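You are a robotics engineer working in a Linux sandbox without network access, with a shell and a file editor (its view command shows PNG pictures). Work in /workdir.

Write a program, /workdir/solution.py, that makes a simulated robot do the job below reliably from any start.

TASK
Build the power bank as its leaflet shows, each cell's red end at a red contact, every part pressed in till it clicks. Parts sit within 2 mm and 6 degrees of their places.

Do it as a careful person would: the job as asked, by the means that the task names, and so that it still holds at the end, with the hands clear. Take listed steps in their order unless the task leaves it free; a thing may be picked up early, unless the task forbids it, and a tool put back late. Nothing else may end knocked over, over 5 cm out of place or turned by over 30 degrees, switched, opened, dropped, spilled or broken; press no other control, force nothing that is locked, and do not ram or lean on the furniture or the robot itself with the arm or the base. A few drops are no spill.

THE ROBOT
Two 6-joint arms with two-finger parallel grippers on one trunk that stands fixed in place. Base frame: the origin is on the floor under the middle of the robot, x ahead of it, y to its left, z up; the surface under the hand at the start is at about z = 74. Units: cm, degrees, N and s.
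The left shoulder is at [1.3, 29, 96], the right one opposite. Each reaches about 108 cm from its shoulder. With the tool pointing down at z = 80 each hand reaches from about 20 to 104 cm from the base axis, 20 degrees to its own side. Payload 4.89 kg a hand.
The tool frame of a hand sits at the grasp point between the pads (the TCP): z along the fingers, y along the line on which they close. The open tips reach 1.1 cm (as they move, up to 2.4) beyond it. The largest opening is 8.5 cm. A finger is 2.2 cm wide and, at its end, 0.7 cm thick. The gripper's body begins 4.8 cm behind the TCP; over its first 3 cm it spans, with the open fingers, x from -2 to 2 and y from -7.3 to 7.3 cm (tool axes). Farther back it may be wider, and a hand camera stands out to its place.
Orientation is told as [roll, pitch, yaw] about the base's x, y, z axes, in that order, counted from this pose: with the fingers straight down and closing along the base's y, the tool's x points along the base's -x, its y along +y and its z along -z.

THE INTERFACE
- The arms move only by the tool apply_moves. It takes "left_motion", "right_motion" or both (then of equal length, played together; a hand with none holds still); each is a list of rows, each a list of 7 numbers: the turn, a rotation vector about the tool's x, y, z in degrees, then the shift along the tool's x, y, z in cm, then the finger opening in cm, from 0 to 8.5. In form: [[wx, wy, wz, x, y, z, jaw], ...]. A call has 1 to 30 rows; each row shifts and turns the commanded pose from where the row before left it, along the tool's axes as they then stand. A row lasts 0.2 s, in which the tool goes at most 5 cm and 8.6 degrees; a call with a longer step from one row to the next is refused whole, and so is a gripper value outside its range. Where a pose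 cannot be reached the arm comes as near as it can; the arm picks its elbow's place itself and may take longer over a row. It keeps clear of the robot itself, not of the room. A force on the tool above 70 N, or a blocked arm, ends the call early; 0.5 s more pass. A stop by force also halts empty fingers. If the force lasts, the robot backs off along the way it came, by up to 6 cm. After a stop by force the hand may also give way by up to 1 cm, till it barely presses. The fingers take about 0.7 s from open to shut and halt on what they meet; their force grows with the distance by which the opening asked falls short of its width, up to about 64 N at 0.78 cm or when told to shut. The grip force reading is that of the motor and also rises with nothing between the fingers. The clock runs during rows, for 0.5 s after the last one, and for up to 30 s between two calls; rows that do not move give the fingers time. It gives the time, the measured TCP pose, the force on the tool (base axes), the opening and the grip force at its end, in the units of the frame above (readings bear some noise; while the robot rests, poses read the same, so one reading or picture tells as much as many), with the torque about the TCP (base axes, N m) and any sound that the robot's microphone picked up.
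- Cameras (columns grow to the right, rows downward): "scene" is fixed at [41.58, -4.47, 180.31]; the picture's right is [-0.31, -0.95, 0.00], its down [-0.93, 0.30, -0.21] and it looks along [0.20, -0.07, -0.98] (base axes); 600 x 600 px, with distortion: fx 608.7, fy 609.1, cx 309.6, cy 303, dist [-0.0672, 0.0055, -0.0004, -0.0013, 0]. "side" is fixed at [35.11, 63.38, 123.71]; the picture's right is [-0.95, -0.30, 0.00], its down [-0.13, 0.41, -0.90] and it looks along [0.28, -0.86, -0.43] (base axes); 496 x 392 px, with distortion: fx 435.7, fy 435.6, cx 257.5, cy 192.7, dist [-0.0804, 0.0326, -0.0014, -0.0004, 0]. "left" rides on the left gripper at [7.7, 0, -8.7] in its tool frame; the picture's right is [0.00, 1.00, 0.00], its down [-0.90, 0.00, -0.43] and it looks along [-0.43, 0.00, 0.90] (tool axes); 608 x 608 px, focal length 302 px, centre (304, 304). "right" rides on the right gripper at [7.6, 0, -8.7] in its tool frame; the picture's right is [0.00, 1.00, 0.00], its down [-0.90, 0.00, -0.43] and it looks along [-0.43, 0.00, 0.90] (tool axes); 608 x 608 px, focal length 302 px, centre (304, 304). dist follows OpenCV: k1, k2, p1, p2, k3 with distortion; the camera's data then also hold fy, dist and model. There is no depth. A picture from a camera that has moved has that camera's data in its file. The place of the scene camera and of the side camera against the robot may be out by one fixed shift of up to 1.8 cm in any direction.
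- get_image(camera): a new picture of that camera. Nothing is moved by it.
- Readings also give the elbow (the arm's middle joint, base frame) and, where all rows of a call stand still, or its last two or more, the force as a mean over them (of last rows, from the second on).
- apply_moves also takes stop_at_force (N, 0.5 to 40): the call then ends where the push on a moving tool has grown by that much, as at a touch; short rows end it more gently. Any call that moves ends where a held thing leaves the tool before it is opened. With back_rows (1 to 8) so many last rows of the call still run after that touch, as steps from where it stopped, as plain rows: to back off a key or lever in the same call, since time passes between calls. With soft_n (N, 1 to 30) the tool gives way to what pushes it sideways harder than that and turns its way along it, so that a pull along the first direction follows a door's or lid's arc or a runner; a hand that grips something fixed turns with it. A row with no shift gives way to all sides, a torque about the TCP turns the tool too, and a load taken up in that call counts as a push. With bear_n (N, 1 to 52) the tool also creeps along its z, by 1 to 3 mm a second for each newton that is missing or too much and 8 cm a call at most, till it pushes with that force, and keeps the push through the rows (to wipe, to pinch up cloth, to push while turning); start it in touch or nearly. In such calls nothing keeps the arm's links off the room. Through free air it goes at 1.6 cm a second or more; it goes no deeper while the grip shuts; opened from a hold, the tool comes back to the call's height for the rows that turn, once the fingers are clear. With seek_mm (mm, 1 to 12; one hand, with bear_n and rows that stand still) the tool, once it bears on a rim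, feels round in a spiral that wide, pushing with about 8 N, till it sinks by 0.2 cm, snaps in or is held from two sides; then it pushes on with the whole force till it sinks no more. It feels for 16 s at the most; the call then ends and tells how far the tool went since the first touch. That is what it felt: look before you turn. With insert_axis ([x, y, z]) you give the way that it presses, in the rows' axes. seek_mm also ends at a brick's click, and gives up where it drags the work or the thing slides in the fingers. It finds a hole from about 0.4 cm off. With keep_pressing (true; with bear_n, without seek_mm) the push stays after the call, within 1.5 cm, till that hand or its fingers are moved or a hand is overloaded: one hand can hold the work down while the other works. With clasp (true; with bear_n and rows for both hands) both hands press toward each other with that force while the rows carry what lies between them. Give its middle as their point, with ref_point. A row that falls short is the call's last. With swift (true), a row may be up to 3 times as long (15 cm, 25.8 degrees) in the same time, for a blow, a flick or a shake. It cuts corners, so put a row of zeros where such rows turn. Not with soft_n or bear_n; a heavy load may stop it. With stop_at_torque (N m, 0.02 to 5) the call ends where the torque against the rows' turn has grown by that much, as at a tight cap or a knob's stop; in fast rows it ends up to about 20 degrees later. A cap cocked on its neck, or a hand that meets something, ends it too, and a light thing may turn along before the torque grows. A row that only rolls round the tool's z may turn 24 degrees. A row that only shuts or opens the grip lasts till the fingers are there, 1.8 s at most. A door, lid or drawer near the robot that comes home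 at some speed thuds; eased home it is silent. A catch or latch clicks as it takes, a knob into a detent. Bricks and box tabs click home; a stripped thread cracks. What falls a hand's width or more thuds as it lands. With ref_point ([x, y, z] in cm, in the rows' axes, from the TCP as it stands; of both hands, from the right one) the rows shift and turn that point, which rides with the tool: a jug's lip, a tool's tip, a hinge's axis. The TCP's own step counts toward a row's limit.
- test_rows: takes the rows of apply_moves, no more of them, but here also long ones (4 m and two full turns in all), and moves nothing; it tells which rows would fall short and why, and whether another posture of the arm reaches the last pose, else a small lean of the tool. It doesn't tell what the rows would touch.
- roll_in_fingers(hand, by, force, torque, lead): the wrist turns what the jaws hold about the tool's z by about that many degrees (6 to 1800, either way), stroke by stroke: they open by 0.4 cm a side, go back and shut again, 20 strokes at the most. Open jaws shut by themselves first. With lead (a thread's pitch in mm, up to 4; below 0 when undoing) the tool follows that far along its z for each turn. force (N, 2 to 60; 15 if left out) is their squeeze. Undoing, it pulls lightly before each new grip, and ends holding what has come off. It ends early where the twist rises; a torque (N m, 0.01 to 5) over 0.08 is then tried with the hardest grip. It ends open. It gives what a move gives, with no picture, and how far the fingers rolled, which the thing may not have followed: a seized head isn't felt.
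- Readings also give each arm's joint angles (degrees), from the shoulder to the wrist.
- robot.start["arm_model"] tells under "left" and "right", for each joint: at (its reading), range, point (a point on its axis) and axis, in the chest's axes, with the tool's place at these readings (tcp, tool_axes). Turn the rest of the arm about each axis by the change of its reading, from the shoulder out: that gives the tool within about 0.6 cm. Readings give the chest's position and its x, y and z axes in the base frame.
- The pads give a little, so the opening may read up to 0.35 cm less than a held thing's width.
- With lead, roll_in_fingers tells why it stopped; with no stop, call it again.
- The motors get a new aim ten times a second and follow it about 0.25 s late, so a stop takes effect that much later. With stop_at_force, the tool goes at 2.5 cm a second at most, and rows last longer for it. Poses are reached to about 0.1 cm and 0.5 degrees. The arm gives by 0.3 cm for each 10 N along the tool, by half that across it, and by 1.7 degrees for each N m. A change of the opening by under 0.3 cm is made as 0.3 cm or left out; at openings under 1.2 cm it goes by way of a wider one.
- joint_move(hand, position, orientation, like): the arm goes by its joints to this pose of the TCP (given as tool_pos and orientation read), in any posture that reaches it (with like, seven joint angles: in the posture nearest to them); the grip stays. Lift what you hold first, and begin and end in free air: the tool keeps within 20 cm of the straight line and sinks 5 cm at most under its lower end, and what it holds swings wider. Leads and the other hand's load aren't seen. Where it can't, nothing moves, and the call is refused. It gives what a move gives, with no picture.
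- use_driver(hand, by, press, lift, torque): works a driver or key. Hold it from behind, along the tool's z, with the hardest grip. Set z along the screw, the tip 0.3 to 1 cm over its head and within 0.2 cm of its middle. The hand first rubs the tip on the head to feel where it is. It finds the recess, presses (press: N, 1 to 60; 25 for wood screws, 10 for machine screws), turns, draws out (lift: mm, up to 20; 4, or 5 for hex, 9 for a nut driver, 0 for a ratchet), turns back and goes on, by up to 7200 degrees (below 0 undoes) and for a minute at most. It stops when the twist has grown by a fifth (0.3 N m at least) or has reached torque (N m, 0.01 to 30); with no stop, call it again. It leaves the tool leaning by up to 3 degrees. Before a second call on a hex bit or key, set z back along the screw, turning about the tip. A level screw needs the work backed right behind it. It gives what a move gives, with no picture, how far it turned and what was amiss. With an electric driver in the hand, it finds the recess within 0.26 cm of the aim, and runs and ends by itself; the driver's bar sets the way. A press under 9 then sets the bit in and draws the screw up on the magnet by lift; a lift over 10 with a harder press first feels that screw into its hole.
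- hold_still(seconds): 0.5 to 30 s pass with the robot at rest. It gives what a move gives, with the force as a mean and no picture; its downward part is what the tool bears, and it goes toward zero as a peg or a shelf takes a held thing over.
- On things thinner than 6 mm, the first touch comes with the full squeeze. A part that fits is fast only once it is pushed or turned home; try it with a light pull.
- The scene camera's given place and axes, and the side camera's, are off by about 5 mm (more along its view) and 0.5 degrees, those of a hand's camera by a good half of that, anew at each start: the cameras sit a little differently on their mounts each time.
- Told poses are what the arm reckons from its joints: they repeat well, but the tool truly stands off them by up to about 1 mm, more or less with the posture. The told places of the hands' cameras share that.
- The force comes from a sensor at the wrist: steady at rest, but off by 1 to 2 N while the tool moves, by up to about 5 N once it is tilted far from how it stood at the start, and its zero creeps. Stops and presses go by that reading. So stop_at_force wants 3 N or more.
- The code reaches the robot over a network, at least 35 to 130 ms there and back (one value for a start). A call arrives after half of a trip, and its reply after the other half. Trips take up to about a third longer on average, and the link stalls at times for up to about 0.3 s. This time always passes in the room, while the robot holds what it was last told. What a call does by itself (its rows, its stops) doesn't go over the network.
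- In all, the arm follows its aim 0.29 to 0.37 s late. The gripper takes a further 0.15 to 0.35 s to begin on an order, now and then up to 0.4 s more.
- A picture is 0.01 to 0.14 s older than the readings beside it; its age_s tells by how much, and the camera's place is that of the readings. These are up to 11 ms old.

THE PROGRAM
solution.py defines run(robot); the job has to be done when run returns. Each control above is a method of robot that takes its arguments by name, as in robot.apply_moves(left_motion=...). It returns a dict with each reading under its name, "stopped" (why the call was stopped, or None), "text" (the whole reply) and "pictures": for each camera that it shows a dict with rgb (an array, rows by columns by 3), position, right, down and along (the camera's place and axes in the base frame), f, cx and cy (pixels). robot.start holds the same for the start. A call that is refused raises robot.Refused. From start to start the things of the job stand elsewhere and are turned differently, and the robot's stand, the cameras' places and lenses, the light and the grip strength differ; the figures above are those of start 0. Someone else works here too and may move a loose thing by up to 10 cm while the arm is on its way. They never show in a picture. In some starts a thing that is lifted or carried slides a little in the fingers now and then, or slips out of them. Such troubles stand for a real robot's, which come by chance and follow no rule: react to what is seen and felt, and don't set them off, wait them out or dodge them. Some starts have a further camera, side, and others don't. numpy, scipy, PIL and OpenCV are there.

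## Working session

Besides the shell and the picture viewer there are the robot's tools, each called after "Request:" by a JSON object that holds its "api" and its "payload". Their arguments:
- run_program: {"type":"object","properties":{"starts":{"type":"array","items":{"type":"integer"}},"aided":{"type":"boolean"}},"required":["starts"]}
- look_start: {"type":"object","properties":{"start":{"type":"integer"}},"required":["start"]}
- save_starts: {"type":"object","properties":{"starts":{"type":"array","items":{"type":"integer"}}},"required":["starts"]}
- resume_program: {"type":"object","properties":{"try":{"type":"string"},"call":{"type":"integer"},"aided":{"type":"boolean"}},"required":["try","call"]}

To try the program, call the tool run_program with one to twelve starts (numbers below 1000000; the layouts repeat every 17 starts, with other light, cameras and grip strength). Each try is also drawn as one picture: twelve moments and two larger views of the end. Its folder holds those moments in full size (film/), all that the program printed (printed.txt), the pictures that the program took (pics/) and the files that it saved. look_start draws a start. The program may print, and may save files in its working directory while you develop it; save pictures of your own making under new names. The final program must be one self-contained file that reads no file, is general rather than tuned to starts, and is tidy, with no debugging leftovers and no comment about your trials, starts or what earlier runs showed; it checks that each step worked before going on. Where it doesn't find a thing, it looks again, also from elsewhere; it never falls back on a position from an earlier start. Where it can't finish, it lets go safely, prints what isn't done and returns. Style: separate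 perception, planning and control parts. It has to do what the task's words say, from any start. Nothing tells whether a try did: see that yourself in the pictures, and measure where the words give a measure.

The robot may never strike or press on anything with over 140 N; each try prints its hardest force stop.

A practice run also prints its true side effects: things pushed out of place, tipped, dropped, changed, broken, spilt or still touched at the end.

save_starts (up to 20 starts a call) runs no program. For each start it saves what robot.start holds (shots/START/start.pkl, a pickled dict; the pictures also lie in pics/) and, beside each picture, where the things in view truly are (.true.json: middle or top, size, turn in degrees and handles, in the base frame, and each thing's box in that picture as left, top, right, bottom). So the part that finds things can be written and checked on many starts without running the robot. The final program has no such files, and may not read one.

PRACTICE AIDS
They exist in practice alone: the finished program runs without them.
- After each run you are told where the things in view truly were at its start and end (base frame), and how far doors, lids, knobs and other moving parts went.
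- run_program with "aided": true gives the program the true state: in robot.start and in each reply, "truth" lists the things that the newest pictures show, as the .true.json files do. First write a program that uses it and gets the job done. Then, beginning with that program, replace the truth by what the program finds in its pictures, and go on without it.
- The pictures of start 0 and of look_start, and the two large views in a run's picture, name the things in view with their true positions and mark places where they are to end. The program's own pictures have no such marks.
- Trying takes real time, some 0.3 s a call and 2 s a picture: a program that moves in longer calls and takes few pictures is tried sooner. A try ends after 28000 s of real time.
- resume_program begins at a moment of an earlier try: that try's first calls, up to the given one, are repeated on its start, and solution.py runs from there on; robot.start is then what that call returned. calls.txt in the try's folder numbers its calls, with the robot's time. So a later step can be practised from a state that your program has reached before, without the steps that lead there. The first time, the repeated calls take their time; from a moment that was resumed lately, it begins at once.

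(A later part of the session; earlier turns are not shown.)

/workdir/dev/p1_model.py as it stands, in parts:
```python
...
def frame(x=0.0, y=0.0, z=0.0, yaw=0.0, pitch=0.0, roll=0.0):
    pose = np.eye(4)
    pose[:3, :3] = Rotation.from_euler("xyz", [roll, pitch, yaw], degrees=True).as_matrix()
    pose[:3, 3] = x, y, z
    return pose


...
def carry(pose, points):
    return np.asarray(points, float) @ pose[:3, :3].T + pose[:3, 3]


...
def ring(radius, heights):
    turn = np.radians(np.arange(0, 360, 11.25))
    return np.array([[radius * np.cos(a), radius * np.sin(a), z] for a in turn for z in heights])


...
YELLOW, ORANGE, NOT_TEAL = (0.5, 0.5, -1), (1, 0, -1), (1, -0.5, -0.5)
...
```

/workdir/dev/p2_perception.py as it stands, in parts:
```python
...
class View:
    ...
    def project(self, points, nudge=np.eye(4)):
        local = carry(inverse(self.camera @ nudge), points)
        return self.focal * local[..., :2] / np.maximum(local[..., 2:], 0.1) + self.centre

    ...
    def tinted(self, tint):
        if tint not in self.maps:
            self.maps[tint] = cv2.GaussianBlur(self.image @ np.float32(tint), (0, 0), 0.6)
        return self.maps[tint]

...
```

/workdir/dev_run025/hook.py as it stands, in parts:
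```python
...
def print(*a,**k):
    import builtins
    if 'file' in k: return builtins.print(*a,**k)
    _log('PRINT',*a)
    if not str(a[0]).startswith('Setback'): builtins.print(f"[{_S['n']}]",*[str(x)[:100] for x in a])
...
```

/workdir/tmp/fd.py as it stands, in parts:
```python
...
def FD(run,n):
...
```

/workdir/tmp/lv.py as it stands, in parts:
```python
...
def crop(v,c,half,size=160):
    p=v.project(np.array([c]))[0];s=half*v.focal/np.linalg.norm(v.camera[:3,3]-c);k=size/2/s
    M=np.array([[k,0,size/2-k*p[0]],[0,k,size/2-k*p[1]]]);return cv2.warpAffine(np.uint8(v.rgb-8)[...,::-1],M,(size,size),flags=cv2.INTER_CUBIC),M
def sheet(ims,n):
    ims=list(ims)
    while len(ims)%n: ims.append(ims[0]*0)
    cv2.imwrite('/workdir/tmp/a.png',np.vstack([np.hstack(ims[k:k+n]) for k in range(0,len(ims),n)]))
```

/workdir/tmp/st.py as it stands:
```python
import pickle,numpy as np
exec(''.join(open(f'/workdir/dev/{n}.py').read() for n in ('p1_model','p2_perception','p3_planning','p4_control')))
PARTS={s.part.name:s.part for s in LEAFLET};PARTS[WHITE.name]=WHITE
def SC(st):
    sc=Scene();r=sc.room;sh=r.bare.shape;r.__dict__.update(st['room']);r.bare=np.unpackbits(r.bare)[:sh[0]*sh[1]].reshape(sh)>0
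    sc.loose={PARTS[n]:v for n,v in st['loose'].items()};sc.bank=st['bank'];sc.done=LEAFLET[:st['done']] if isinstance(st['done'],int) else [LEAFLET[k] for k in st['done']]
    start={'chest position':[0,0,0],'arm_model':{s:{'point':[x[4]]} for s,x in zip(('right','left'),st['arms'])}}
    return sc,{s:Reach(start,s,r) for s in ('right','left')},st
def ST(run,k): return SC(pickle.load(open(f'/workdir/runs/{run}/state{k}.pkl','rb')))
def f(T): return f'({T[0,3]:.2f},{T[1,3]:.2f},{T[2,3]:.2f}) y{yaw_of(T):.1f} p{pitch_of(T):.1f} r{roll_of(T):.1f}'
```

```bash
cd /workdir && sed -n 350,700p dev/p4_control.py; cat dev/hook.py dev/i1.py mk.py
```

```text
            return
        arm.jaw = 8
        arm.travel(raised(plan[1], 12), self.headroom + 2)
        pose, (support,) = follow(part, rough, [arm.look()], FLAT, shift=1.5, turn=6)
        plan = plan_drag(arm.reach, part, pose)
        if support < 0.4 or not plan:
            scene.revise(part, rough)
            return
        arm.jaw, hook, drawn = plan
        arm.move(raised(hook, 4))
        arm.move(hook, stop_at_force=10)
        arm.move(drawn, stride=0.7)
        arm.move(frame(y=-1, z=6) @ drawn)
        scene.revise(part, rough, frame(y=apart(hook, drawn) - 1) @ pose)

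    def measure_load(self, view):
        """Measures where the held part sits between the fingers."""
        arm = self.arm
        if arm.load is not PANE:
            pose, (support,) = follow(arm.load, view.hand @ arm.grip, [view], HELD, shift=0.6, turn=0)
            if support < 0.4:
                self.scene.stray = pose
                raise Setback(f"the {arm.load.name} is not where it was in the fingers")
            arm.grip = inverse(view.hand) @ pose
            view.load = [(pose, arm.load.box(0.15))]

    # ------------------------------------------------------------ getting back a stray part

    def retrieve(self, part, seat):
        """Takes the stray part for its seat, or else lays it down more handily; tells whether it lies in a seat."""
        scene = self.scene
        if self.arm.load:
            self.lay_aside(0)
        pose, views = self.examine(part)
        scene.stray = pose
        if pose is None:
            return False
        scene.bank_under(part, pose)
        step = scene.seat_under(part, pose)
        if step and self.presses % 2 == 0:
            self.step = step
            return True
        self.presses += self.presses % 2

        def doubt(hand, opening):
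            tips = carry(hand, lattice(np.linspace(-1, 1, 5), np.outer((-1, 1), opening / 2 + np.array([0.1, 0.6])).ravel(),
                                       -fingertip(opening)))
            low = tips[:, 2].min() < scene.room.table + 1.5
            tips[:, 2] = scene.room.table + 0.3
            repeats = sum(apart(hand, old) < 0.6 and abs(hand[:3, 1] @ old[:3, 1]) > 0.95 for old in self.tried)
            return 4 * repeats + (10 * clutter(views, tips) if low else 0)

        relief = scene.relief()
        if not (self.take_as_it_lies(part, pose, seat, relief, doubt) or part is FUSE and self.hand_over(pose, relief, doubt)
                or self.turn_over(part, pose, relief, doubt)):
            if scene.room.by_the_wall(pose):
                scene.stray = None
                scene.revise(part, None, pose)
            raise Setback(f"the fingers can't get at the {part.name}")
        return False

    def examine(self, part):
        """Looks for the stray part, from high up and then from near; returns its pose and the views, or Nones."""
        scene = self.scene
        near = [*scene.stray[:2, 3], scene.room.table + 1]
        views = self.look_around(near, 16)
        if views and scene.bank is not None and apart(scene.stray, scene.bank) < 15:
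            if not self.measure_bank(views, least=0.45) and self.spot_bank(views):
                self.measure_bank(views, least=0.45)
        for _, rough in scene.find(part, views, near, 12)[:4] if views else []:
            views = self.look_around(part.middle(rough), 11 if part.is_shell else 7)
            for quality, pose in scene.find(part, views, part.middle(rough), 2)[:1] if views else []:
                if quality > 0.25:
                    return pose, views
        return None, None

    def look_around(self, place, height):
        """Views of a place from several sides, or none if it is out of reach."""
        height = max(height, self.headroom + 1.5 - place[2])
        arm, poses = max(((arm, views_around(arm.reach, arm.pose, place, height)) for arm in self.by_turn),
                         key=lambda option: len(option[1]))
        views = []
        for pose in poses if len(poses) > 1 else []:
            self.use(arm)
            arm.jaw = 8.5
            arm.travel(pose, self.headroom)
            views.append(arm.look())
        return views

    def come_over(self, arm, hand, opening):
        self.use(arm)
        arm.jaw = opening
        arm.travel(hand @ frame(z=3), self.headroom)

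    def take_as_it_lies(self, part, pose, seat, relief, doubt):
        for arm in self.by_turn if tilt_of(pose) < (6 if part is FUSE else 28) else []:
            grasp = plan_grasp(arm.reach, arm.pose, part, pose, seat, relief, doubt)
            if grasp and grasp.cost < 4.5:
                self.come_over(arm, grasp.pose @ grasp.hand, grasp.opening)
                self.lift(part, grasp.pose, grasp.pose @ grasp.hand, part.width, grasp.grazes or part is PANE)
                self.scene.stray = None
                return True
        return False

    def turn_over(self, part, pose, relief, doubt):
        """Pinches a part as it lies and lays it in the open, as nearly upright as the hand can lean."""
        for pinch, arm in product(pinches(part, pose, relief, doubt), self.by_turn):
            if all(arm.reach.allows(pinch.hand @ frame(z=back)) for back in (0, 6)):
                self.come_over(arm, pinch.hand, pinch.opening)
                self.lift(part, pose, pinch.hand, pinch.width, pinch.grazes, 1.2)
                self.lay_aside(pinch.lean)
                return True
        return False

    def hand_over(self, pose, relief, doubt):
        """Takes a fuse that lies flat by its foot and gives it to the other hand, which takes its head."""
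        flat, hand = fuse_by_its_foot(pose)
        giver = next((arm for arm in self.by_turn if arm.reach.allows(hand)), None)
        opening = FUSE.width + 1
        if abs(pose[2, 0]) < 0.97 or not giver or relief.leeway(hand, opening, FUSE.width) < -0.2 or doubt(hand, opening) > 1:
            return False
        self.come_over(giver, hand, opening)
        self.lift(FUSE, flat, hand, FUSE.width, True)
        taker, (_, hold) = self.by_turn[1], holds_on(FUSE)[0]
        place = meeting(self.scene.room.table, *(hold if arm is taker else inverse(giver.grip) for arm in self.arms))
        giver.travel(place @ inverse(giver.grip), self.headroom)
        pose, views, taker.jaw = giver.pose @ giver.grip, [], opening
        for side in (-4, 4):
            taker.travel(pose @ hold @ frame(0, side, 4.5), self.headroom)
            views.append(taker.look())
        fingers = [(giver.pose, box) for box in hand_blocks(FUSE.width)]
        pose, support = follow(FUSE, pose, views, HANDED, lambda view: fingers, 0.5, 0)
        if min(support) < 0.4:
            raise Setback("the fuse is not where it should be in the other hand")
        taker.move(pose @ hold @ frame(z=2.5))
        taker.seize(FUSE, pose, pose @ hold @ frame(z=0.1), FUSE.width, True)
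        self.arm, self.scene.stray = taker, None
        giver.let_go(1.0)
        giver.move(giver.aim @ frame(z=4), stride=1.0)
        self.park(giver)
        return True

    def lay_aside(self, lean):
        scene, arm = self.scene, self.arm
        sites, relief = scene.clearings(arm.load, self.SIDING), scene.relief()
        goals = (plan_put_down(arm.reach, arm.load, arm.grip, pitch, sites, relief) for pitch in (lean, lean / 2, 0))
        goal = next((goal for goal in goals if goal is not None), None)
        if goal is None:
            raise Setback(f"there is no room to lay down the {arm.load.name}")
        self.put_down(goal)

    def put_down(self, goal):
        """Lowers the load by touch from above this pose of the hand; it is then the stray part."""
        arm = self.arm
        arm.travel(raised(goal, 0.9), self.headroom)
        arm.bear_down(raised(goal, -0.6), 2.5, 0.2)
        self.scene.stray = arm.let_go(1.0)
        arm.move(raised(arm.aim @ frame(z=2), 0.5), raised(arm.aim @ frame(z=3), 2), stride=1.5)

    # ------------------------------------------------------------ setting and pressing

    def lay_out_shell(self):
        """Moves the bottom shell to the building site."""
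        scene = self.scene
        if not self.surveys:
            self.survey()
        site = scene.clearings(WHITE, self.SITE, but=next(iter(scene.loose.get(WHITE, [])), None))[0]
        self.take(WHITE, site)
        self.arm.travel(raised(site @ inverse(self.arm.grip), 0.9), self.headroom)
        self.arm.bear_down(raised(site @ inverse(self.arm.grip), -0.4), 3, 0.2)
        pose = self.arm.let_go(1.0)
        scene.bank = frame(*pose[:2, 3], scene.room.table, yaw_of(pose))
        self.arm.move(raised(self.arm.aim, 3))

    def fit(self):
        """Takes the step's part, sets it into its seat, presses it home and checks it; goes on from any of these."""
        if self.step in self.scene.done:
            return
        if not self.clicked:
            self.take(self.step.part, self.scene.seat(self.step))
        if self.arm.load:
            self.set_in(self.step, self.line_up(self.step))
        if not self.clicked:
            self.press_home(self.step)
        self.check_seated(self.step)

    def line_up(self, step):
        """Measures the seat and the held part; returns the hand's pose with the part in its seat."""
        scene, arm, part = self.scene, self.arm, step.part
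        hover = self.headroom - 0.25 - scene.room.table - step.seat[2, 3] - part.bottom
        for attempt in range(5):
            over = raised(scene.seat(step) @ inverse(arm.grip), hover)
            views = []
            for pose in seat_views(part, scene.bank, over, arm.pose, attempt > 0):
                arm.travel(pose, self.headroom - 0.25)
                views.append(arm.look())
                self.measure_load(views[-1])
            if self.measure_bank(views, least=0.5 if attempt else 0.63):
                goal = scene.seat(step) @ inverse(arm.grip)
                if apart(goal, over) < (0.5 if part.half[0] < 3 else 1.5):
                    arm.move(raised(goal, hover), stride=3.0)
                    return goal
            elif not self.spot_bank(views):
                self.find_bank()
        scene.stray = arm.pose @ arm.grip
        raise Setback(f"the seat of the {part.name} is not to be seen")

    def set_in(self, step, goal):
        """Lowers the held part into its seat and lets go of it."""
        arm = self.arm
        lower = self.push_in_fuse if step.part is FUSE else self.lower_shell if step.part.is_shell else self.lower_part
        if not lower(step, goal):
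            arm.move(raised(goal, step.release + 1.5), stride=1.0)
            raise Setback(f"the {step.part.name} does not enter its seat")
        self.scene.stray = arm.let_go()
        arm.move(raised(goal, step.release + 2.5), stride=1.0)

    def lower_part(self, step, goal):
        self.arm.settle(raised(goal, step.release + 0.45), 0.04)
        return self.arm.bear_down(raised(goal, step.release), 5, 0.25) < 0.3

    def lower_shell(self, step, goal):
        """Lowers a shell by touch; while it hangs on the tabs of the one below, it is swayed from side to side."""
        arm = self.arm
        arm.settle(raised(goal, step.release + 0.25), 0.03)
        height = arm.bear_down(goal, 2, 0.1)
        for sway in (0.17, -0.2, 0.25):
            if height > 0.15:
                arm.play([arm.aim @ frame(y=side * sway) for side in (1, 1, -1, -1, 0, 0)])
                height = arm.bear_down(goal, 1.5, 0.1)
        return height < step.release

    def push_in_fuse(self, step, goal):
        """Aims once more from just above the slot and pushes the fuse in while holding it."""
        arm = self.arm
        arm.move(raised(goal, 1.0))
        view = arm.look()
        self.measure_load(view)
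        self.measure_bank([view], shifts=(0.15,), least=0.5)
        goal = self.scene.seat(step) @ inverse(arm.grip)
        arm.settle(raised(goal, 0.85), 0.02)
        return arm.bear_down(raised(goal, -0.1), 38, 0.25) < 0.5 or arm.clicked

    def press_home(self, step):
        """Checks how the part lies in its seat and presses it with the shut fingers till it clicks."""
        scene, arm, part = self.scene, self.arm, step.part
        tips = self.facing(scene.seat(step)) @ frame(z=step.face + fingertip(0))
        self.presses += 1
        if apart(arm.pose, tips) > 1:
            arm.jaw = part.width + 0.5
            arm.travel(raised(tips, 2.5), self.headroom)
        heights = []
        for turn, spot_x in enumerate(step.spots * (1 if len(step.spots) > 1 else 2)):
            if not self.lies_ready(step):
                raise Setback(f"the {part.name} does not lie ready in its seat")
            tips = self.facing(scene.seat(step) @ frame(spot_x, 0, step.face + fingertip(0)))
            arm.jaw = 0
            arm.move(raised(tips, 2.5), raised(tips, 2.5))
            arm.set_jaw(0)
            arm.move(raised(tips, 0.6 * step.release + 0.15))
            arm.bear_down(raised(tips, -0.5), step.force + 4 * min(turn + self.presses - 1, 3 if part is CELL else 2))
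            heights.append(arm.pose[2, 3] - tips[2, 3])
            arm.move(raised(tips, 2.5), stride=1.5)
            if arm.clicked and heights[-1] < 0.2:
                return
            arm.set_jaw(part.width + 0.5)
        if self.presses < 5 or max(heights) > 0.05:
            raise Setback(f"the {part.name} has not clicked in")
        print(f"The {part.name} is pressed down to its depth, but no click was heard.")

    def lies_ready(self, step):
        """Looks at the part in its seat and at the bank; a cell, which jams if it is pressed aslant, from two sides."""
        scene, arm, part = self.scene, self.arm, step.part
        views = [arm.look()]
        if part is CELL:
            arm.move(*seat_views(part, scene.bank, raised(arm.aim, 0.5), arm.pose, False))
            views.append(arm.look())
        pose, support = follow(part, raised(scene.seat(step), 0.5 * step.release), views, LYING / (1 if part is CELL else 3))
        if not part.is_shell:
            self.measure_bank(views, [(pose, part.box(0.1))], (0.4,))
        elif min(support) > 0.6:
            scene.bank_under(part, pose)
        askew = part is CELL and abs(pitch_of(pose)) > CELL_SLANT
        return part is PANE or min(support) > 0.35 and apart(pose, scene.seat(step)) < 0.45 and not askew

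    def facing(self, pose):
        """This pose of the hand or its half turn, whichever is nearer."""
        return min((pose, pose @ frame(yaw=180)), key=lambda hand: abs(wrapped(yaw_of(hand) - yaw_of(self.arm.pose))))

    def check_seated(self, step):
        """Looks down on a part that has clicked and on the bank, which the press may have shifted."""
        scene, arm, part = self.scene, self.arm, step.part
        scene.done.append(step)
        scene.stray, arm.jaw = None, 3
        arm.travel(top_view(arm.reach, part, self.facing(scene.seat(step)), self.headroom + 0.5), self.headroom)
        view = arm.look()
        if self.measure_bank([view]) and part is not PANE:
            pose, _ = follow(part, scene.seat(step), [view], FLAT, shift=0.4)
            if apart(pose, scene.seat(step)) > 0.2:
                print(f"The {part.name} has clicked but seems {10 * apart(pose, scene.seat(step)):.0f} mm off its place.")

    # ------------------------------------------------------------ getting clear

    def recover(self):
        """Lifts the hands clear and parks the idle one; the working one keeps what it still holds."""
        for arm in self.by_turn[::-1]:
            try:
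                arm.play([arm.aim] * 2)
                if arm.load and (arm.has_lost or arm.clicked or arm is not self.arm):
                    pose = arm.let_go(0.4 if arm.clicked else 1.0)
                    self.scene.stray = pose if arm is self.arm else self.scene.stray
                elif not arm.load and arm.squeeze > 4 and arm.opening > 0.05:
                    arm.set_jaw(arm.opening + 0.8)
                back = arm.pose @ frame(z=2.5)
                arm.move(back, raised(back, max(0, self.headroom + 2.5 - back[2, 3])), stride=1.5)
                if arm is not self.arm:
                    self.park(arm)
            except Setback as setback:
                print(f"Setback: {setback}")

    def finish(self):
        """Puts down what is still held and takes the hands away."""
        if self.arm.load:
            self.persist(lambda: self.arm.load and self.lay_aside(0))
        self.arm.jaw = 8.5
        self.park(self.arm)


def run(robot):
    builder = Builder(robot)
    try:
        builder.build()
    except (Setback, robot.Refused) as reason:
        print(f"Giving up: {reason}")
    try:
        builder.finish()
    except (Setback, robot.Refused) as reason:
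        print(f"The hands may not be clear: {reason}")
    missing = [step.part.name for step in LEAFLET if step not in builder.scene.done]
    print("Not fitted: " + ", ".join(missing) if missing else "The power bank is built; every part clicked in.")


# ---- dev hooks
import pickle as _pk, base64 as _b64
_L=open('log.txt','w',buffering=1);_S={'n':0,'t':0,'truth':None,'quiet':0,'q':[]}
_NM={'white bottom shell':'white bottom','grey middle shell':'grey middle','cell':'lithium','torch module':'torch','control board':'control','fuse':'fuse','display':'charge','top cover':'top cover','window pane':'pane','power button':'button'}
def _f(T): return f'({T[0,3]:.2f},{T[1,3]:.2f},{T[2,3]:.2f}) y{yaw_of(T):.1f} p{pitch_of(T):.1f} r{roll_of(T):.1f}'
def _log(*a): print(f"[{_S['n']}]",*a,file=_L)
def _true(part,pose,truth):
    c=[t for t in truth or [] if _NM[part.name.split(',')[0]] in t['name']]
    if not c: return ''
    mid=carry(pose,(0,0,(part.top+part.bottom)/2 if 'shell' not in part.name else (0.75 if 'white' in part.name else 1.19)))
    t=min(c,key=lambda t:np.linalg.norm(t['centre']-mid));k=len(part.turns)
    return f"err {np.round(mid-t['centre'],2)} {wrapped((yaw_of(pose)-t['yaw'])*k)/k:.1f} tilt {t['tilt']}"
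class _Cap(Exception): pass
class _R:
    def __init__(s,r): s.r=r;s.start=r.start;s.Refused=r.Refused
    def __getattr__(s,k):
        def f(**a):
            drop=False
            if _S['n']>globals().get('CAP',1150)+_S.get('n0',0): raise _Cap()
            if k=='apply_moves' and _S.get('drop') is not None and _S['b'].arm.load and _S['b'].arm.side+'_motion' in a:
                arm=_S['b'].arm;key=arm.side+'_motion';rows=a[key];n=int(_S['drop']);_S['drop']-=len(rows)+2
                if n<len(rows):
                    n=max(n,0);a[key]=[r[:6]+[r[6] if i<n else min(8.5,arm.gap+0.9)] for i,r in enumerate(rows[:n+2])]+[[0]*6+[min(8.5,arm.gap+0.9)]]*(len(rows)<29);drop=True;_S['drop']=None;_log('INJECT',arm.load.name)
            d=getattr(s.r,k)(**a)
            if drop: d['stopped']='the held thing left the tool (injected)'
            _S['n']+=1;_S['t']=d.get('time',_S['t'])
            if k=='get_image':
                _S['truth']=d.get('truth');_S['pic']=d['pictures'][a['camera']]
                if d.get('heard'): _log('heard',d['heard'])
            else:
                h='left' if 'left_motion' in a else 'right';rows=a.get(h+'_motion',[]);w=d[h+'_gripper_width']
                _log(h[0],len(rows),d[h+'_tool_pos'],d[h+'_orientation'],f"tip {d[h+'_tool_pos'][2]-fingertip(w)-74:.2f} F",d[h+'_force'],'w',w,d[h+'_grip_force'],d.get('heard',''),d['stopped'] or '',*[x for x in d['text'].split('\n') if 'short' in x or 'reach' in x][:1])
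            return d
        return f
_look=Arm.look
def _look2(s):
    v=_look(s);pic=_S['pic'];v.truth=_S['truth'];v.n=_S['n']
    _pk.dump(dict(hand=v.hand,side=s.side,white=s.eye.white,corr=s.eye.correction,opening=s.gap+0.25 if s.load else s.opening,png=cv2.imencode('.png',pic['rgb'][...,::-1])[1].tobytes(),cam={k:x for k,x in pic.items() if k!='rgb'},truth=v.truth,load=s.load and s.load.name,grip=s.grip),open(f'v{v.n}.pkl','wb'));return v
Arm.look=_look2
_measure=measure
def measure(part,sightings,prior,spread,mount_spread=None):
    pose,sup=_measure(part,sightings,prior,spread,mount_spread);v=sightings[-1][0]
    if not _S['quiet']:
        _log('   fit',part.name,[x[0].n for x in sightings],_f(pose),np.round(sup,2),_true(part,pose,v.truth),'inhand '+_f(inverse(v.hand)@pose) if spread is HELD else '')
        if mount_spread is not None: _log('   cal',np.round(untwist(v.eye.correction),3))
    return pose,sup
_sight=sight
def sight(view,part,*a,**k):
    _S['quiet']+=1;r=_sight(view,part,*a,**k);_S['quiet']-=1
    _log('   sight',part.name,view.n,' | '.join(f'{q:.2f} {_f(p)[:-12]}' for q,p in r[:4])) if not _S['q'] else 0;return r
_survey=Builder.survey
def _survey2(b):
    _S['q']=1;_survey(b);_S['q']=0;W=b.scene.wanted();_log('survey wall',b.scene.room.wall,*[p.name[:7]+' '+' '.join(f'({x[0,3]:.0f},{x[1,3]:.0f})' for x in v[:W[p]]) for p,v in b.scene.loose.items()]);_pk.dump(b.scene.room.__dict__,open('room.pkl','wb'))
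Builder.survey=_survey2
def _state(b):
    return dict(n=_S['n'],room=dict(b.scene.room.__dict__,bare=np.packbits(b.scene.room.bare)),loose={p.name:v for p,v in b.scene.loose.items()},bank=b.scene.bank,done=[LEAFLET.index(x) for x in b.scene.done],arm=b.arm.side,
                arms=[(a.eye.white,a.eye.correction,a.aim,a.jaw,a.reach.shoulder) for a in b.arms])
_persist=Builder.persist
def _persist2(b,action,*a):
    _S['b']=b;k=LEAFLET.index(b.step) if action.__name__=='fit' else action.__name__
    if isinstance(k,int):
        _pk.dump(_state(b),open(f'state{k}.pkl','wb'))
        if k>=STOP: raise Setback('dev stop')
    _S['k']=k;_S['left']=_S.get('inject',lambda k:0)(k)
    _log('=====',k,b.step.part.name if isinstance(k,int) else '',f"t={_S['t']}")
    return _persist(b,action,*a)
Builder.persist=_persist2
_S['inject']=globals().get('INJECT',lambda k:0)
_take=Builder.take
def _take2(b,part,seat):
    _S['b']=b;_S['drop']=None;_take(b,part,seat)
    if _S.get('left') and b.arm.load:
        _S['left']-=1;_S['drop']=np.random.default_rng(int(abs(b.arm.pose[0,3])*1e4)).uniform(-4,24)
Builder.take=_take2
_setin=Builder.set_in
def _setin2(b,*a): _S['drop']=None;_setin(b,*a)
Builder.set_in=_setin2
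_find=Scene.find
def _find2(sc,part,views,near,radius):
    import time;t=time.time();_S['quiet']+=1;r=_find(sc,part,views,near,radius);_S['quiet']-=1
    tr=[x for v in views for x in v.truth or []]
    _pk.dump(dict(state=_state(_S['b']),stray=sc.stray,part=part.name,views=[v.n for v in views],near=near,radius=radius,res=r),open(f'find{views[-1].n}.pkl','wb'))
    _log('   FIND',part.name,[v.n for v in views],f'{time.time()-t:.0f}s',' | '.join(f'{q:.2f} {np.round(part.middle(p),1)} t{tilt_of(p):.0f} {_true(part,p,tr)}' for q,p in r[:3]));return r
Scene.find=_find2
_seize=Arm.seize
def _seize2(s,part,pose,hand,width,grazes,doubt=0.4):
    _log('   SEIZE',part.name,_f(hand),f'w{width:.2f} grazes {grazes} doubt {doubt}');return _seize(s,part,pose,hand,width,grazes,doubt)
Arm.seize=_seize2
_aside=Builder.lay_aside
def _aside2(b,lean): _log('   ASIDE lean',lean);_aside(b,lean)
Builder.lay_aside=_aside2
def print(*a,**k):
    import builtins
    if 'file' in k: return builtins.print(*a,**k)
    _log('PRINT',*a)
    if not str(a[0]).startswith('Setback'): builtins.print(f"[{_S['n']}]",*[str(x)[:100] for x in a])
if STATE:
    _st=_pk.loads(_b64.b64decode(STATE));_init=Builder.__init__
    def _init2(b,robot):
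        robot.start.setdefault('arm_model',{s:{'point':[x[4]-robot.start['chest position']]} for s,x in zip(('right','left'),_st['arms'])})
        _init(b,robot);_S['n']=_S['n0']=_st['n'];r=b.scene.room;sh=r.bare.shape;r.__dict__.update(_st['room']);r.bare=np.unpackbits(r.bare)[:sh[0]*sh[1]].reshape(sh)>0
        P={s.part.name:s.part for s in LEAFLET};b.scene.loose={P[n]:v for n,v in _st['loose'].items() if n in P};b.scene.bank=_st['bank'];b.scene.done=LEAFLET[:_st['done']] if isinstance(_st['done'],int) else [LEAFLET[k] for k in _st['done']];_S['b']=b;b.surveys=1
        for a,x in zip(b.arms,_st['arms']):
            a.eye.white,a.eye.correction,a.aim,a.jaw=x[:4]
            if a.side==_st['arm']: b.arm=a
    def _build(b):
        if 'EXP' in globals(): return EXP(b)
        while len(b.scene.done)<len(LEAFLET): b.begin(next(s for s in LEAFLET if s not in b.scene.done));b.persist(b.fit)
    Builder.__init__=_init2;Builder.build=_build
_run=run
def run(robot):
    try: _run(_R(robot))
    except _Cap: print('dev cap')

CAP=2400
def INJECT(k):
    if not isinstance(k,int): return 0
    r=np.random.default_rng(int(abs(_S['b'].scene.bank[0,3])*1e5)+k).random()
    return int(r<(0.1 if LEAFLET[k].part is CELL else 0.45))
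"""mk.py final | mk.py dev [stop] [state.pkl] [extra.py]"""
import sys,base64,pickle
s=''.join(open(f'/workdir/dev/{n}.py').read() for n in ('p1_model','p2_perception','p3_planning','p4_control'))
a=sys.argv[1:]
if a[0]=='dev':
    st=[x for x in a if x.endswith('.pkl')]
    s+=f"\nSTOP={a[1] if len(a)>1 else 99}\nSTATE={base64.b64encode(open(st[0],'rb').read()) if st else None!r}\n"
    for x in a:
        if x.endswith('.py'): s+=open(x).read()
    s+=open('/workdir/dev/hook.py').read()
    if st: print('resume call',pickle.load(open(st[0],'rb'))['n'])
compile(s,'s','exec');open('/workdir/solution.py','w').write(s)
```

```bash
cd /workdir && python3 mk.py final && cp -r dev dev_run030 && ls runs | tail -12 && cat tmp/fd.py tmp/lv.py tmp/ev2.py && grep -h "FIND power" runs/030*/log.txt | cut -c1-190 | head -70
```

```text
026_start21
027_start21
028_start21
029_start21
030_start25
030_start26
030_start27
030_start28
030_start29
030_start30
030_start31
030_start32
from lv import *
def FD(run,n):
    f=pickle.load(open(f'/workdir/runs/{run}/find{n}.pkl','rb'));st=f['state'];sc=Scene();r=sc.room;sh=r.bare.shape;r.__dict__.update(st['room']);r.bare=np.unpackbits(r.bare)[:sh[0]*sh[1]].reshape(sh)>0
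    P={s.part.name:s.part for s in LEAFLET};P[WHITE.name]=WHITE
    sc.loose={P[k]:v for k,v in st['loose'].items()};sc.bank=st['bank'];sc.done=[LEAFLET[k] for k in st['done']];sc.stray=f['stray']
    f['scene']=sc;f['part']=P[f['part']];f['views']=[LV(run,k) for k in f['views']]
    key={'white bottom shell':'white bottom','grey middle shell':'grey middle','cell':'lithium','torch module':'torch','control board':'control','fuse':'fuse','display':'charge','top cover':'top cover','window pane':'pane','power button':'button'}[f['part'].name]
    c=[t for v in f['views'] for t in v.truth or [] if key in t['name']]
    f['truth']=min(c,key=lambda t:np.linalg.norm(np.subtract(t['centre'],f['near'])[:2])) if c else None
    return f
def draw(v,part,pose,c,half,size=200):
    im,M=crop(v,np.array(c),half,size)
    for p in part.patches:
        px=v.project(carry(pose,p.points))@M[:,:2].T+M[:,2];cv2.polylines(im,[cv2.convexHull(np.int32(px))],True,(255,255,0),1)
    return im
from st import *
import sys,glob,time,json,os,re
np.set_printoptions(precision=2,suppress=True,linewidth=170)
def LV(run,n):
    m=pickle.load(open(f'/workdir/runs/{run}/v{n}.pkl','rb'));p=dict(m['cam']);p['rgb']=cv2.imdecode(np.frombuffer(m['png'],np.uint8),1)[...,::-1]
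    e=Eye();e.white=m['white'];e.correction=m['corr'];v=View(p,e,m['hand'],m['opening'],74,[]);v.truth=m['truth'];v.m=m;v.n=n;return v
def crop(v,c,half,size=160):
    p=v.project(np.array([c]))[0];s=half*v.focal/np.linalg.norm(v.camera[:3,3]-c);k=size/2/s
    M=np.array([[k,0,size/2-k*p[0]],[0,k,size/2-k*p[1]]]);return cv2.warpAffine(np.uint8(v.rgb-8)[...,::-1],M,(size,size),flags=cv2.INTER_CUBIC),M
def sheet(ims,n):
    ims=list(ims)
    while len(ims)%n: ims.append(ims[0]*0)
    cv2.imwrite('/workdir/tmp/a.png',np.vstack([np.hstack(ims[k:k+n]) for k in range(0,len(ims),n)]))
"""ev2.py run [from to] : compact events"""
import re,sys,glob
lo,hi=(int(sys.argv[2]),int(sys.argv[3])) if len(sys.argv)>3 else (0,9999)
mx=int(sys.argv[4]) if len(sys.argv)>4 else 25
for d in sorted(glob.glob(f'/workdir/runs/{sys.argv[1]}*')):
    print('==',d[14:]);steps=[];cur=None;first=True
    for l in open(d+'/log.txt'):
        m=re.match(r'\[(\d+)\] (.*)',l)
        if not m: continue
        n=int(m[1]);t=m[2].strip()
        if t.startswith('====='): cur=[n,t[6:].split(' t=')[0],[]];steps.append(cur);continue
        if not lo<=n<=hi: continue
        e=None
        if t.startswith('INJECT'): e='INJ'
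        elif t.startswith('FIND'):
            m=re.search(r'\ds (\S+) \[(.*?)\] t(\d+) err \[(.*?)\] (\S+) tilt (\d+)',t)
            if m:
                err=sum(float(x)**2 for x in m[4].split())**.5
                e=f"F{float(m[1]):.1f}({','.join(m[2].split())})t{m[3]}/{m[6]}e{err:.1f}"
            else: e='F-' if not re.search(r'\ds \S',t) else 'F?'+t.split('s ',1)[1][:28]
            if cur[2] and cur[2][-1][1].startswith('F') and n-cur[2][-1][0]<8 and not cur[2][-1][1].startswith('F-'): cur[2].pop()
        elif t.startswith('ASIDE'): e='aside'+t.split()[-1]
        elif t.startswith('survey'):
            if not first: e='survey'
            first=False
        elif t.startswith('PRINT'):
            t=t[6:].replace('Setback: ','')
            if 'injected' in t or 'is built' in t: continue
            e='SLIP' if 'left the tool' in t else '"'+re.sub(r'\b(the|The) ','',t)[:52]+'"'
        if e: cur[2].append((n,e))
    for k,(n,name,ev) in enumerate(steps):
        if ev:
            end=steps[k+1][0] if k+1<len(steps) else -1
            print(f' {name} [{n}-{end}]:',' '.join(f'{n}:{e}' if not e.startswith('F') or i<3 else e for i,(n,e) in enumerate(ev[:mx])),f'...+{len(ev)-mx}' if len(ev)>mx else '')
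[707]    FIND power button [703, 705, 707] 5s 0.61 [ 59.2 -17.   74.7] t25 err [ 0.05 -0.08  0.13] 6.3 tilt 0
[713]    FIND power button [709, 711, 713] 2s 0.66 [ 59.1 -16.8  75.1] t172 err [0.02 0.05 0.52] 3.7 tilt 0
[736]    FIND power button [732, 734, 736] 4s 0.42 [56.8 -9.9 74.7] t23 err [ 0.08 -0.09  0.06] 11.2 tilt 90
[742]    FIND power button [738, 740, 742] 1s 0.48 [56.7 -9.9 74.6] t22 err [ 0.03 -0.13  0.02] -0.9 tilt 90
[841]    FIND power button [837, 839, 841] 3s 0.50 [ 39.1 -14.3  79.1] t29 err [ 0.16 -0.19 -0.09] -12.7 tilt 120
[847]    FIND power button [843, 845, 847] 1s 0.62 [ 39.1 -14.2  79.1] t35 err [ 0.19 -0.15 -0.12] -15.0 tilt 120
[871]    FIND power button [867, 869, 871] 4s 0.53 [ 56.8 -10.3  74.7] t170 err [-0.06  0.02  0.12] -7.5 tilt 180
[877]    FIND power button [873, 875, 877] 1s 0.64 [ 56.8 -10.3  74.7] t175 err [-0.05  0.    0.06] 1.7 tilt 180
[901]    FIND power button [897, 899, 901] 3s 0.45 [57.2 -9.9 74.8] t160 err [-0.15  0.12  0.19] 2.4 tilt 90
[907]    FIND power button [903, 905, 907] 2s 0.52 [57.2 -9.8 74.7] t157 err [-0.15  0.17  0.15] -4.1 tilt 90
[930]    FIND power button [926, 928, 930] 3s 0.52 [ 57.1 -10.1  74.7] t179 err [-0.05  0.02  0.12] 12.4 tilt 180
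[936]    FIND power button [932, 934, 936] 2s 0.62 [ 57.1 -10.1  74.6] t178 err [-0.08  0.03  0.02] -7.0 tilt 180
[960]    FIND power button [956, 958, 960] 3s 0.44 [ 57.1 -10.2  74.8] t161 err [-0.19  0.    0.18] -5.4 tilt 90
[966]    FIND power button [962, 964, 966] 2s 0.53 [ 57.1 -10.1  74.7] t156 err [-0.21  0.08  0.13] 8.1 tilt 90
[990]    FIND power button [986, 988, 990] 3s 0.52 [ 57.1 -10.2  74.7] t178 err [-0.02  0.02  0.07] -12.1 tilt 180
[996]    FIND power button [992, 994, 996] 2s 0.64 [ 57.1 -10.2  74.6] t179 err [-0.02  0.03  0.04] -10.0 tilt 180
[1019]    FIND power button [1015, 1017, 1019] 3s 0.43 [ 57.  -10.2  74.8] t161 err [-0.11  0.11  0.17] 12.9 tilt 90
[1025]    FIND power button [1021, 1023, 1025] 2s 0.50 [ 56.9 -10.1  74.8] t165 err [-0.16  0.15  0.17] -9.3 tilt 90
[1048]    FIND power button [1044, 1046, 1048] 3s 0.51 [ 57.2 -10.   74.7] t177 err [-0.03 -0.02  0.12] -14.8 tilt 180
[1054]    FIND power button [1050, 1052, 1054] 1s 0.64 [ 57.2 -10.   74.7] t173 err [-0.04 -0.    0.06] -4.4 tilt 180
[1078]    FIND power button [1074, 1076, 1078] 4s 0.44 [ 57.2 -10.1  74.8] t165 err [-0.09  0.03  0.18] -2.2 tilt 90
[1084]    FIND power button [1080, 1082, 1084] 2s 0.52 [ 57.2 -10.   74.7] t158 err [-0.13  0.07  0.13] -0.9 tilt 90
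[1107]    FIND power button [1103, 1105, 1107] 3s 0.52 [ 57.2 -10.1  74.7] t172 err [ 0.05 -0.02  0.11] -0.7 tilt 180
[1113]    FIND power button [1109, 1111, 1113] 2s 0.64 [ 57.1 -10.1  74.6] t178 err [-0.   -0.02  0.03] -14.0 tilt 180
[1139]    FIND power button [1135, 1137, 1139] 3s 0.41 [ 57.2 -10.2  74.7] t160 err [-0.08 -0.22  0.1 ] 12.7 tilt 90
[1145]    FIND power button [1141, 1143, 1145] 2s 0.49 [ 57.2 -10.2  74.7] t159 err [-0.09 -0.19  0.1 ] 11.6 tilt 90
[1169]    FIND power button [1165, 1167, 1169] 4s 0.51 [ 57.2 -10.   74.6] t177 err [-0.02 -0.06  0.03] -12.3 tilt 180
[1175]    FIND power button [1171, 1173, 1175] 2s 0.61 [57.2 -9.9 74.6] t178 err [-0.04 -0.05 -0.04] 11.1 tilt 180
[1199]    FIND power button [1195, 1197, 1199] 4s 0.40 [57.2 -9.9 74.7] t167 err [-0.11 -0.11  0.13] -10.6 tilt 90
[1205]    FIND power button [1201, 1203, 1205] 2s 0.49 [ 57.2 -10.   74.7] t163 err [-0.13 -0.16  0.08] -11.4 tilt 90
[1228]    FIND power button [1224, 1226, 1228] 4s 0.48 [ 57.2 -10.1  74.6] t170 err [-0.07 -0.06  0.03] 0.6 tilt 180
[1234]    FIND power button [1230, 1232, 1234] 3s 0.60 [ 57.2 -10.   74.6] t178 err [-0.06 -0.01 -0.03] -3.0 tilt 180
[1259]    FIND power button [1255, 1257, 1259] 4s 0.51 [ 56.5 -10.6  74.6] t175 err [-0.05 -0.09  0.  ] -14.9 tilt 180
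[1265]    FIND power button [1261, 1263, 1265] 2s 0.59 [ 56.5 -10.6  74.5] t174 err [-0.03 -0.09 -0.06] -3.7 tilt 180
[1289]    FIND power button [1285, 1287, 1289] 3s 0.43 [57.1 -9.9 74.7] t165 err [-0.06 -0.22  0.07] 12.1 tilt 90
[1295]    FIND power button [1291, 1293, 1295] 2s 0.49 [57.1 -9.9 74.7] t159 err [-0.09 -0.24  0.11] -12.0 tilt 90
[1319]    FIND power button [1315, 1317, 1319] 3s 0.50 [ 57.1 -10.1  74.6] t170 err [-0.05 -0.03  0.04] -10.4 tilt 180
[1325]    FIND power button [1321, 1323, 1325] 2s 0.61 [ 57.2 -10.1  74.6] t173 err [-0.04 -0.04  0.03] -11.0 tilt 180
[1349]    FIND power button [1345, 1347, 1349] 3s 0.43 [ 57.  -10.   74.7] t167 err [-0.07 -0.18  0.14] 6.8 tilt 90
[1355]    FIND power button [1351, 1353, 1355] 2s 0.49 [ 57.  -10.   74.8] t164 err [-0.13 -0.19  0.17] 8.0 tilt 90
[1379]    FIND power button [1375, 1377, 1379] 3s 0.50 [ 57.1 -10.1  74.6] t179 err [-0.  -0.1 -0. ] -6.5 tilt 180
[1385]    FIND power button [1381, 1383, 1385] 3s 0.63 [ 57.1 -10.1  74.6] t179 err [-0.   -0.07 -0.02] 7.0 tilt 180
[1409]    FIND power button [1405, 1407, 1409] 3s 0.43 [57.2 -9.9 74.7] t160 err [-0.04 -0.19  0.09] 6.7 tilt 90
[1415]    FIND power button [1411, 1413, 1415] 1s 0.48 [57.1 -9.9 74.7] t163 err [-0.1  -0.22  0.07] 11.2 tilt 90
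[1440]    FIND power button [1436, 1438, 1440] 3s 0.53 [ 57.1 -10.1  74.6] t170 err [-0.04 -0.05 -0.02] -7.5 tilt 180
[1446]    FIND power button [1442, 1444, 1446] 2s 0.61 [ 57.1 -10.   74.6] t179 err [-0.05 -0.03 -0.01] -10.5 tilt 180
[1469]    FIND power button [1465, 1467, 1469] 3s 0.43 [ 57.1 -10.   74.7] t170 err [-0.18 -0.16  0.06] 4.1 tilt 90
[1475]    FIND power button [1471, 1473, 1475] 2s 0.48 [57.1 -9.9 74.7] t161 err [-0.17 -0.13  0.12] 9.9 tilt 90
[1500]    FIND power button [1496, 1498, 1500] 4s 0.50 [ 57.1 -10.   74.6] t175 err [ 0.03 -0.07  0.05] -2.2 tilt 180
[1506]    FIND power button [1502, 1504, 1506] 2s 0.59 [ 57.1 -10.   74.6] t178 err [ 0.01 -0.09 -0.01] -10.1 tilt 180
[1531]    FIND power button [1527, 1529, 1531] 4s 0.42 [ 57.2 -10.1  74.7] t162 err [-0.12 -0.21  0.1 ] 0.7 tilt 90
[1537]    FIND power button [1533, 1535, 1537] 2s 0.49 [ 57.2 -10.1  74.7] t165 err [-0.14 -0.19  0.08] 11.0 tilt 90
[1562]    FIND power button [1558, 1560, 1562] 4s 0.52 [ 57.2 -10.   74.6] t174 err [ 0.01 -0.09 -0.01] -7.7 tilt 180
[1568]    FIND power button [1564, 1566, 1568] 2s 0.62 [57.2 -9.9 74.6] t179 err [-0.   -0.04 -0.02] -3.2 tilt 180
[1594]    FIND power button [1590, 1592, 1594] 4s 0.42 [ 57.3 -10.   74.7] t160 err [-0.14 -0.13  0.12] -0.2 tilt 90
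[1600]    FIND power button [1596, 1598, 1600] 2s 0.49 [ 57.3 -10.1  74.7] t161 err [-0.14 -0.18  0.08] -10.2 tilt 90
[1624]    FIND power button [1620, 1622, 1624] 4s 0.53 [ 57.2 -10.2  74.6] t175 err [-0.01 -0.06  0.02] -14.9 tilt 180
[1630]    FIND power button [1626, 1628, 1630] 2s 0.61 [ 57.2 -10.1  74.6] t178 err [-0.   -0.04 -0.02] 5.5 tilt 180
[1655]    FIND power button [1651, 1653, 1655] 4s 0.43 [ 57.4 -10.3  74.7] t161 err [-0.1  -0.19  0.15] -0.7 tilt 90
[1661]    FIND power button [1657, 1659, 1661] 2s 0.48 [ 57.4 -10.3  74.7] t161 err [-0.1  -0.22  0.14] 4.7 tilt 90
[1684]    FIND power button [1680, 1682, 1684] 4s 0.50 [ 57.2 -10.   74.6] t177 err [-0.02 -0.07 -0.01] 9.8 tilt 180
[1690]    FIND power button [1686, 1688, 1690] 2s 0.61 [57.2 -9.9 74.6] t178 err [-0.02 -0.03 -0.04] 11.5 tilt 180
[1714]    FIND power button [1710, 1712, 1714] 4s 0.45 [57.2 -9.9 74.7] t164 err [-0.09 -0.21  0.14] 9.4 tilt 90
[1720]    FIND power button [1716, 1718, 1720] 2s 0.49 [57.2 -9.9 74.7] t160 err [-0.12 -0.22  0.09] 5.5 tilt 90
[1749]    FIND power button [1745, 1747, 1749] 4s 0.51 [ 57.1 -10.1  74.6] t172 err [ 0.04 -0.11  0.02] 6.5 tilt 180
[1755]    FIND power button [1751, 1753, 1755] 2s 0.62 [ 57.1 -10.1  74.6] t178 err [ 0.04 -0.06 -0.  ] -7.0 tilt 180
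[1777]    FIND power button [1773, 1775, 1777] 3s 0.43 [ 57.2 -10.   74.8] t163 err [-0.08 -0.14  0.17] 13.6 tilt 90
[1783]    FIND power button [1779, 1781, 1783] 2s 0.49 [ 57.2 -10.1  74.7] t164 err [-0.13 -0.15  0.14] 10.6 tilt 90
[1808]    FIND power button [1804, 1806, 1808] 4s 0.49 [ 57.2 -10.   74.6] t172 err [-0.03 -0.07 -0.01] 14.5 tilt 180
[1814]    FIND power button [1810, 1812, 1814] 2s 0.61 [57.2 -9.9 74.6] t178 err [-0.02 -0.03 -0.03] -12.0 tilt 180
```

```bash
cd /workdir/tmp && cat st.py | head -20; cat > t1.py <<'E'
from fd import *
ims=[]
for run,n in (('030_start27',713),('030_start27',742),('030_start32',847),('030_start32',877),('030_start32',907)):
    f=FD(run,n);t=f['truth'];print(t)
    for v in f['views']:
        im,M=crop(v,np.array(t['centre']),1.3,220);ims.append(im)
sheet(ims,6)
E
python3 t1.py
```

```text
import pickle,numpy as np
exec(''.join(open(f'/workdir/dev/{n}.py').read() for n in ('p1_model','p2_perception','p3_planning','p4_control')))
PARTS={s.part.name:s.part for s in LEAFLET};PARTS[WHITE.name]=WHITE
def SC(st):
    sc=Scene();r=sc.room;sh=r.bare.shape;r.__dict__.update(st['room']);r.bare=np.unpackbits(r.bare)[:sh[0]*sh[1]].reshape(sh)>0
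    sc.loose={PARTS[n]:v for n,v in st['loose'].items()};sc.bank=st['bank'];sc.done=LEAFLET[:st['done']] if isinstance(st['done'],int) else [LEAFLET[k] for k in st['done']]
    start={'chest position':[0,0,0],'arm_model':{s:{'point':[x[4]]} for s,x in zip(('right','left'),st['arms'])}}
    return sc,{s:Reach(start,s,r) for s in ('right','left')},st
def ST(run,k): return SC(pickle.load(open(f'/workdir/runs/{run}/state{k}.pkl','rb')))
def f(T): return f'({T[0,3]:.2f},{T[1,3]:.2f},{T[2,3]:.2f}) y{yaw_of(T):.1f} p{pitch_of(T):.1f} r{roll_of(T):.1f}'
{'name': 'orange power button', 'centre': [59.1, -16.9, 74.6], 'size': [1.2, 1.2, 1.2], 'yaw': -124.0, 'tilt': 0, 'foot_top_z': [74.0, 75.2]}
{'name': 'orange power button', 'centre': [56.7, -9.8, 74.6], 'size': [1.2, 1.2, 1.2], 'yaw': 43.0, 'tilt': 90, 'foot_top_z': [73.8, 75.4]}Traceback (most recent call last):
  File "/workdir/tmp/t1.py", line 4, in <module>
    f=FD(run,n);t=f['truth'];print(t)
  File "/workdir/tmp/fd.py", line 3, in FD
    f=pickle.load(open(f'/workdir/runs/{run}/find{n}.pkl','rb'));st=f['state'];sc=Scene();r=sc.room;sh=r.bare.shape;r.__dict__.update(st['room']);r.bare=np.unpackbits(r.bare)[:sh[0]*sh[1]].reshape(sh)>0
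                  ~~~~^^^^^^^^^^^^^^^^^^^^^^^^^^^^^^^^^^^^^^^^^
FileNotFoundError: [Errno 2] No such file or directory: '/workdir/runs/030_start32/find847.pkl'
```

View /workdir/tmp/a.png

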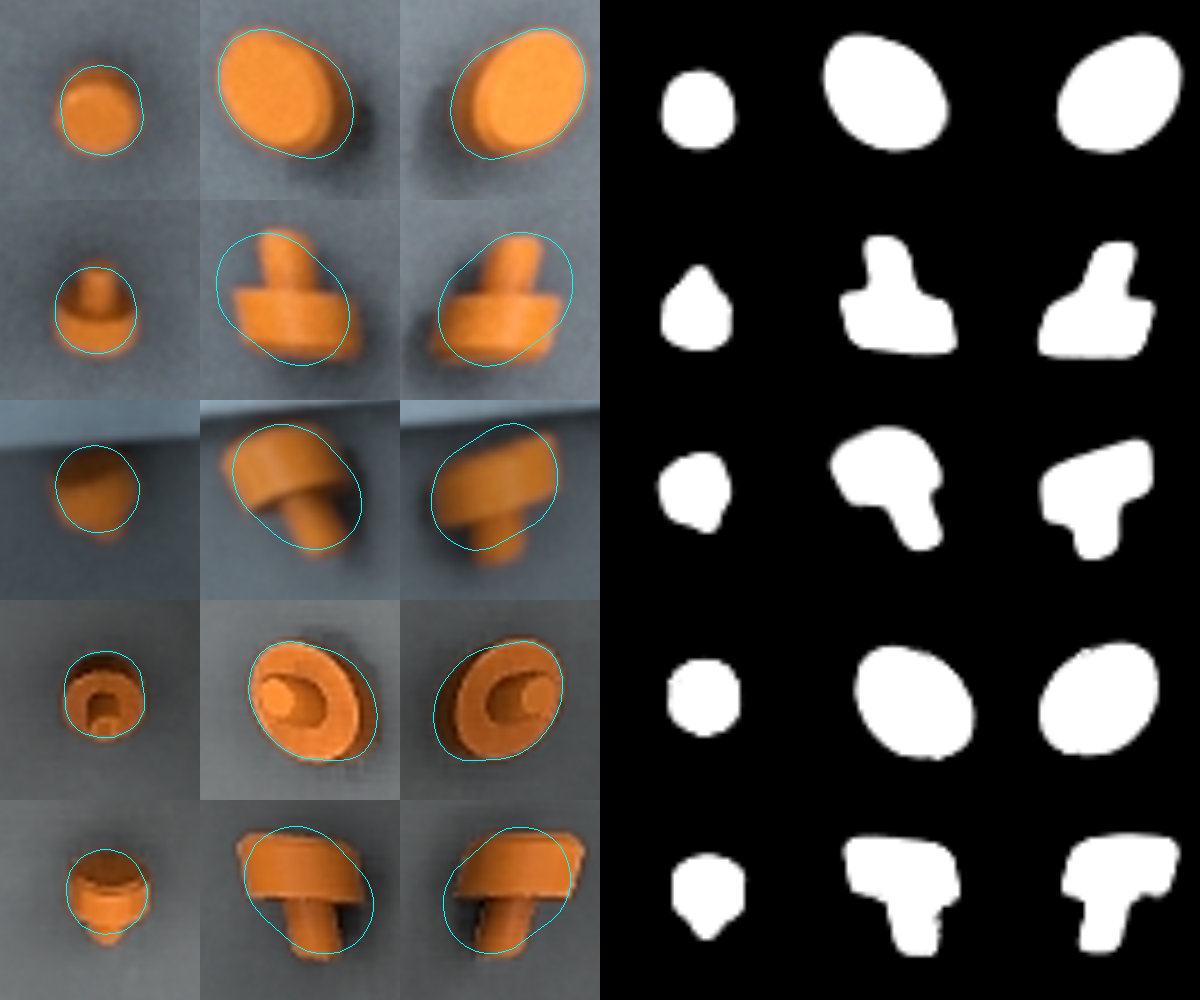

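```bash
cd /workdir/tmp && for r in 27 32; do echo $r; grep -h "FIND power" ../runs/030_start$r/log.txt | awk '{print $1, $NF}' | head -14 | tr '\n' ' '; echo; done; cat > t1.py <<'E'
from fd import *
from scipy.optimize import minimize
def sil(v,pose,g,M,size):
    rs,hs,rc,bev=g
    m=np.zeros((size,size),np.uint8)
    for pts in (np.r_[ring(rc,(hs,1.2-bev)),ring(rc-bev,[1.2])],ring(rs,(0,hs))):
        px=v.project(carry(pose,pts))@M[:,:2].T+M[:,2]
        cv2.fillConvexPoly(m,cv2.convexHull(np.int32(px*16)),255,cv2.LINE_AA,4)
    return m/255.
for run,n in (('030_start27',742),('030_start27',907),('030_start27',966),('030_start27',1025)):
    try: f=FD(run,n)
    except Exception as e: print(e);continue
    t=f['truth'];c=np.array(t['centre']);D=[]
    for v in f['views']:
        im,M=crop(v,c,1.4,140);r=v.tinted(ORANGE);o=cv2.warpAffine(r,M,(140,140),flags=cv2.INTER_LINEAR);o=o/np.percentile(o[o>0.5*o.max()],25)
        D.append((v,M,np.clip(o,0,1)))
    def P(x): return frame(*c+x[:3],x[3]*30,90+x[4]*30)@frame(z=-0.6)
    def cost(x): return sum(np.sum((cv2.GaussianBlur(sil(v,P(x),(x[5],x[6],x[7],0.06),M,140),(0,0),2.5)-o)**2) for v,M,o in D)
    h=min(range(12),key=lambda h:cost([0,0,0,h,0,0.25,0.65,0.6]))
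    r=minimize(cost,[0,0,0,h,0,0.25,0.65,0.6],method='Powell');print(n,t['tilt'],r.fun,r.x)
E
python3 t1.py
```

```text
27
[707] 0 [713] 0 [736] 90 [742] 90 [841] 120 [847] 120 [871] 180 [877] 180 [901] 90 [907] 90 [930] 180 [936] 180 [960] 90 [966] 90 
32
[718] 90 [724] 90 [738] 90 [744] 90 [758] 90 [764] 90 [778] 90 [784] 90 [799] 90 [805] 90 [828] 180 [834] 180 [858] 90 [864] 90 
742 90 413.57913418883675 [-0.04  0.01  0.11 10.42 -0.05  0.25  0.61  0.58]
907 90 337.90011094849604 [-0.04  0.03  0.11  4.49  0.02  0.24  0.6   0.58]
966 90 316.9804462090688 [-0.09 -0.03  0.08  4.46  0.01  0.24  0.59  0.58]
1025 90 276.0017851412889 [-0.05  0.01  0.11  4.44  0.    0.24  0.6   0.58]
```

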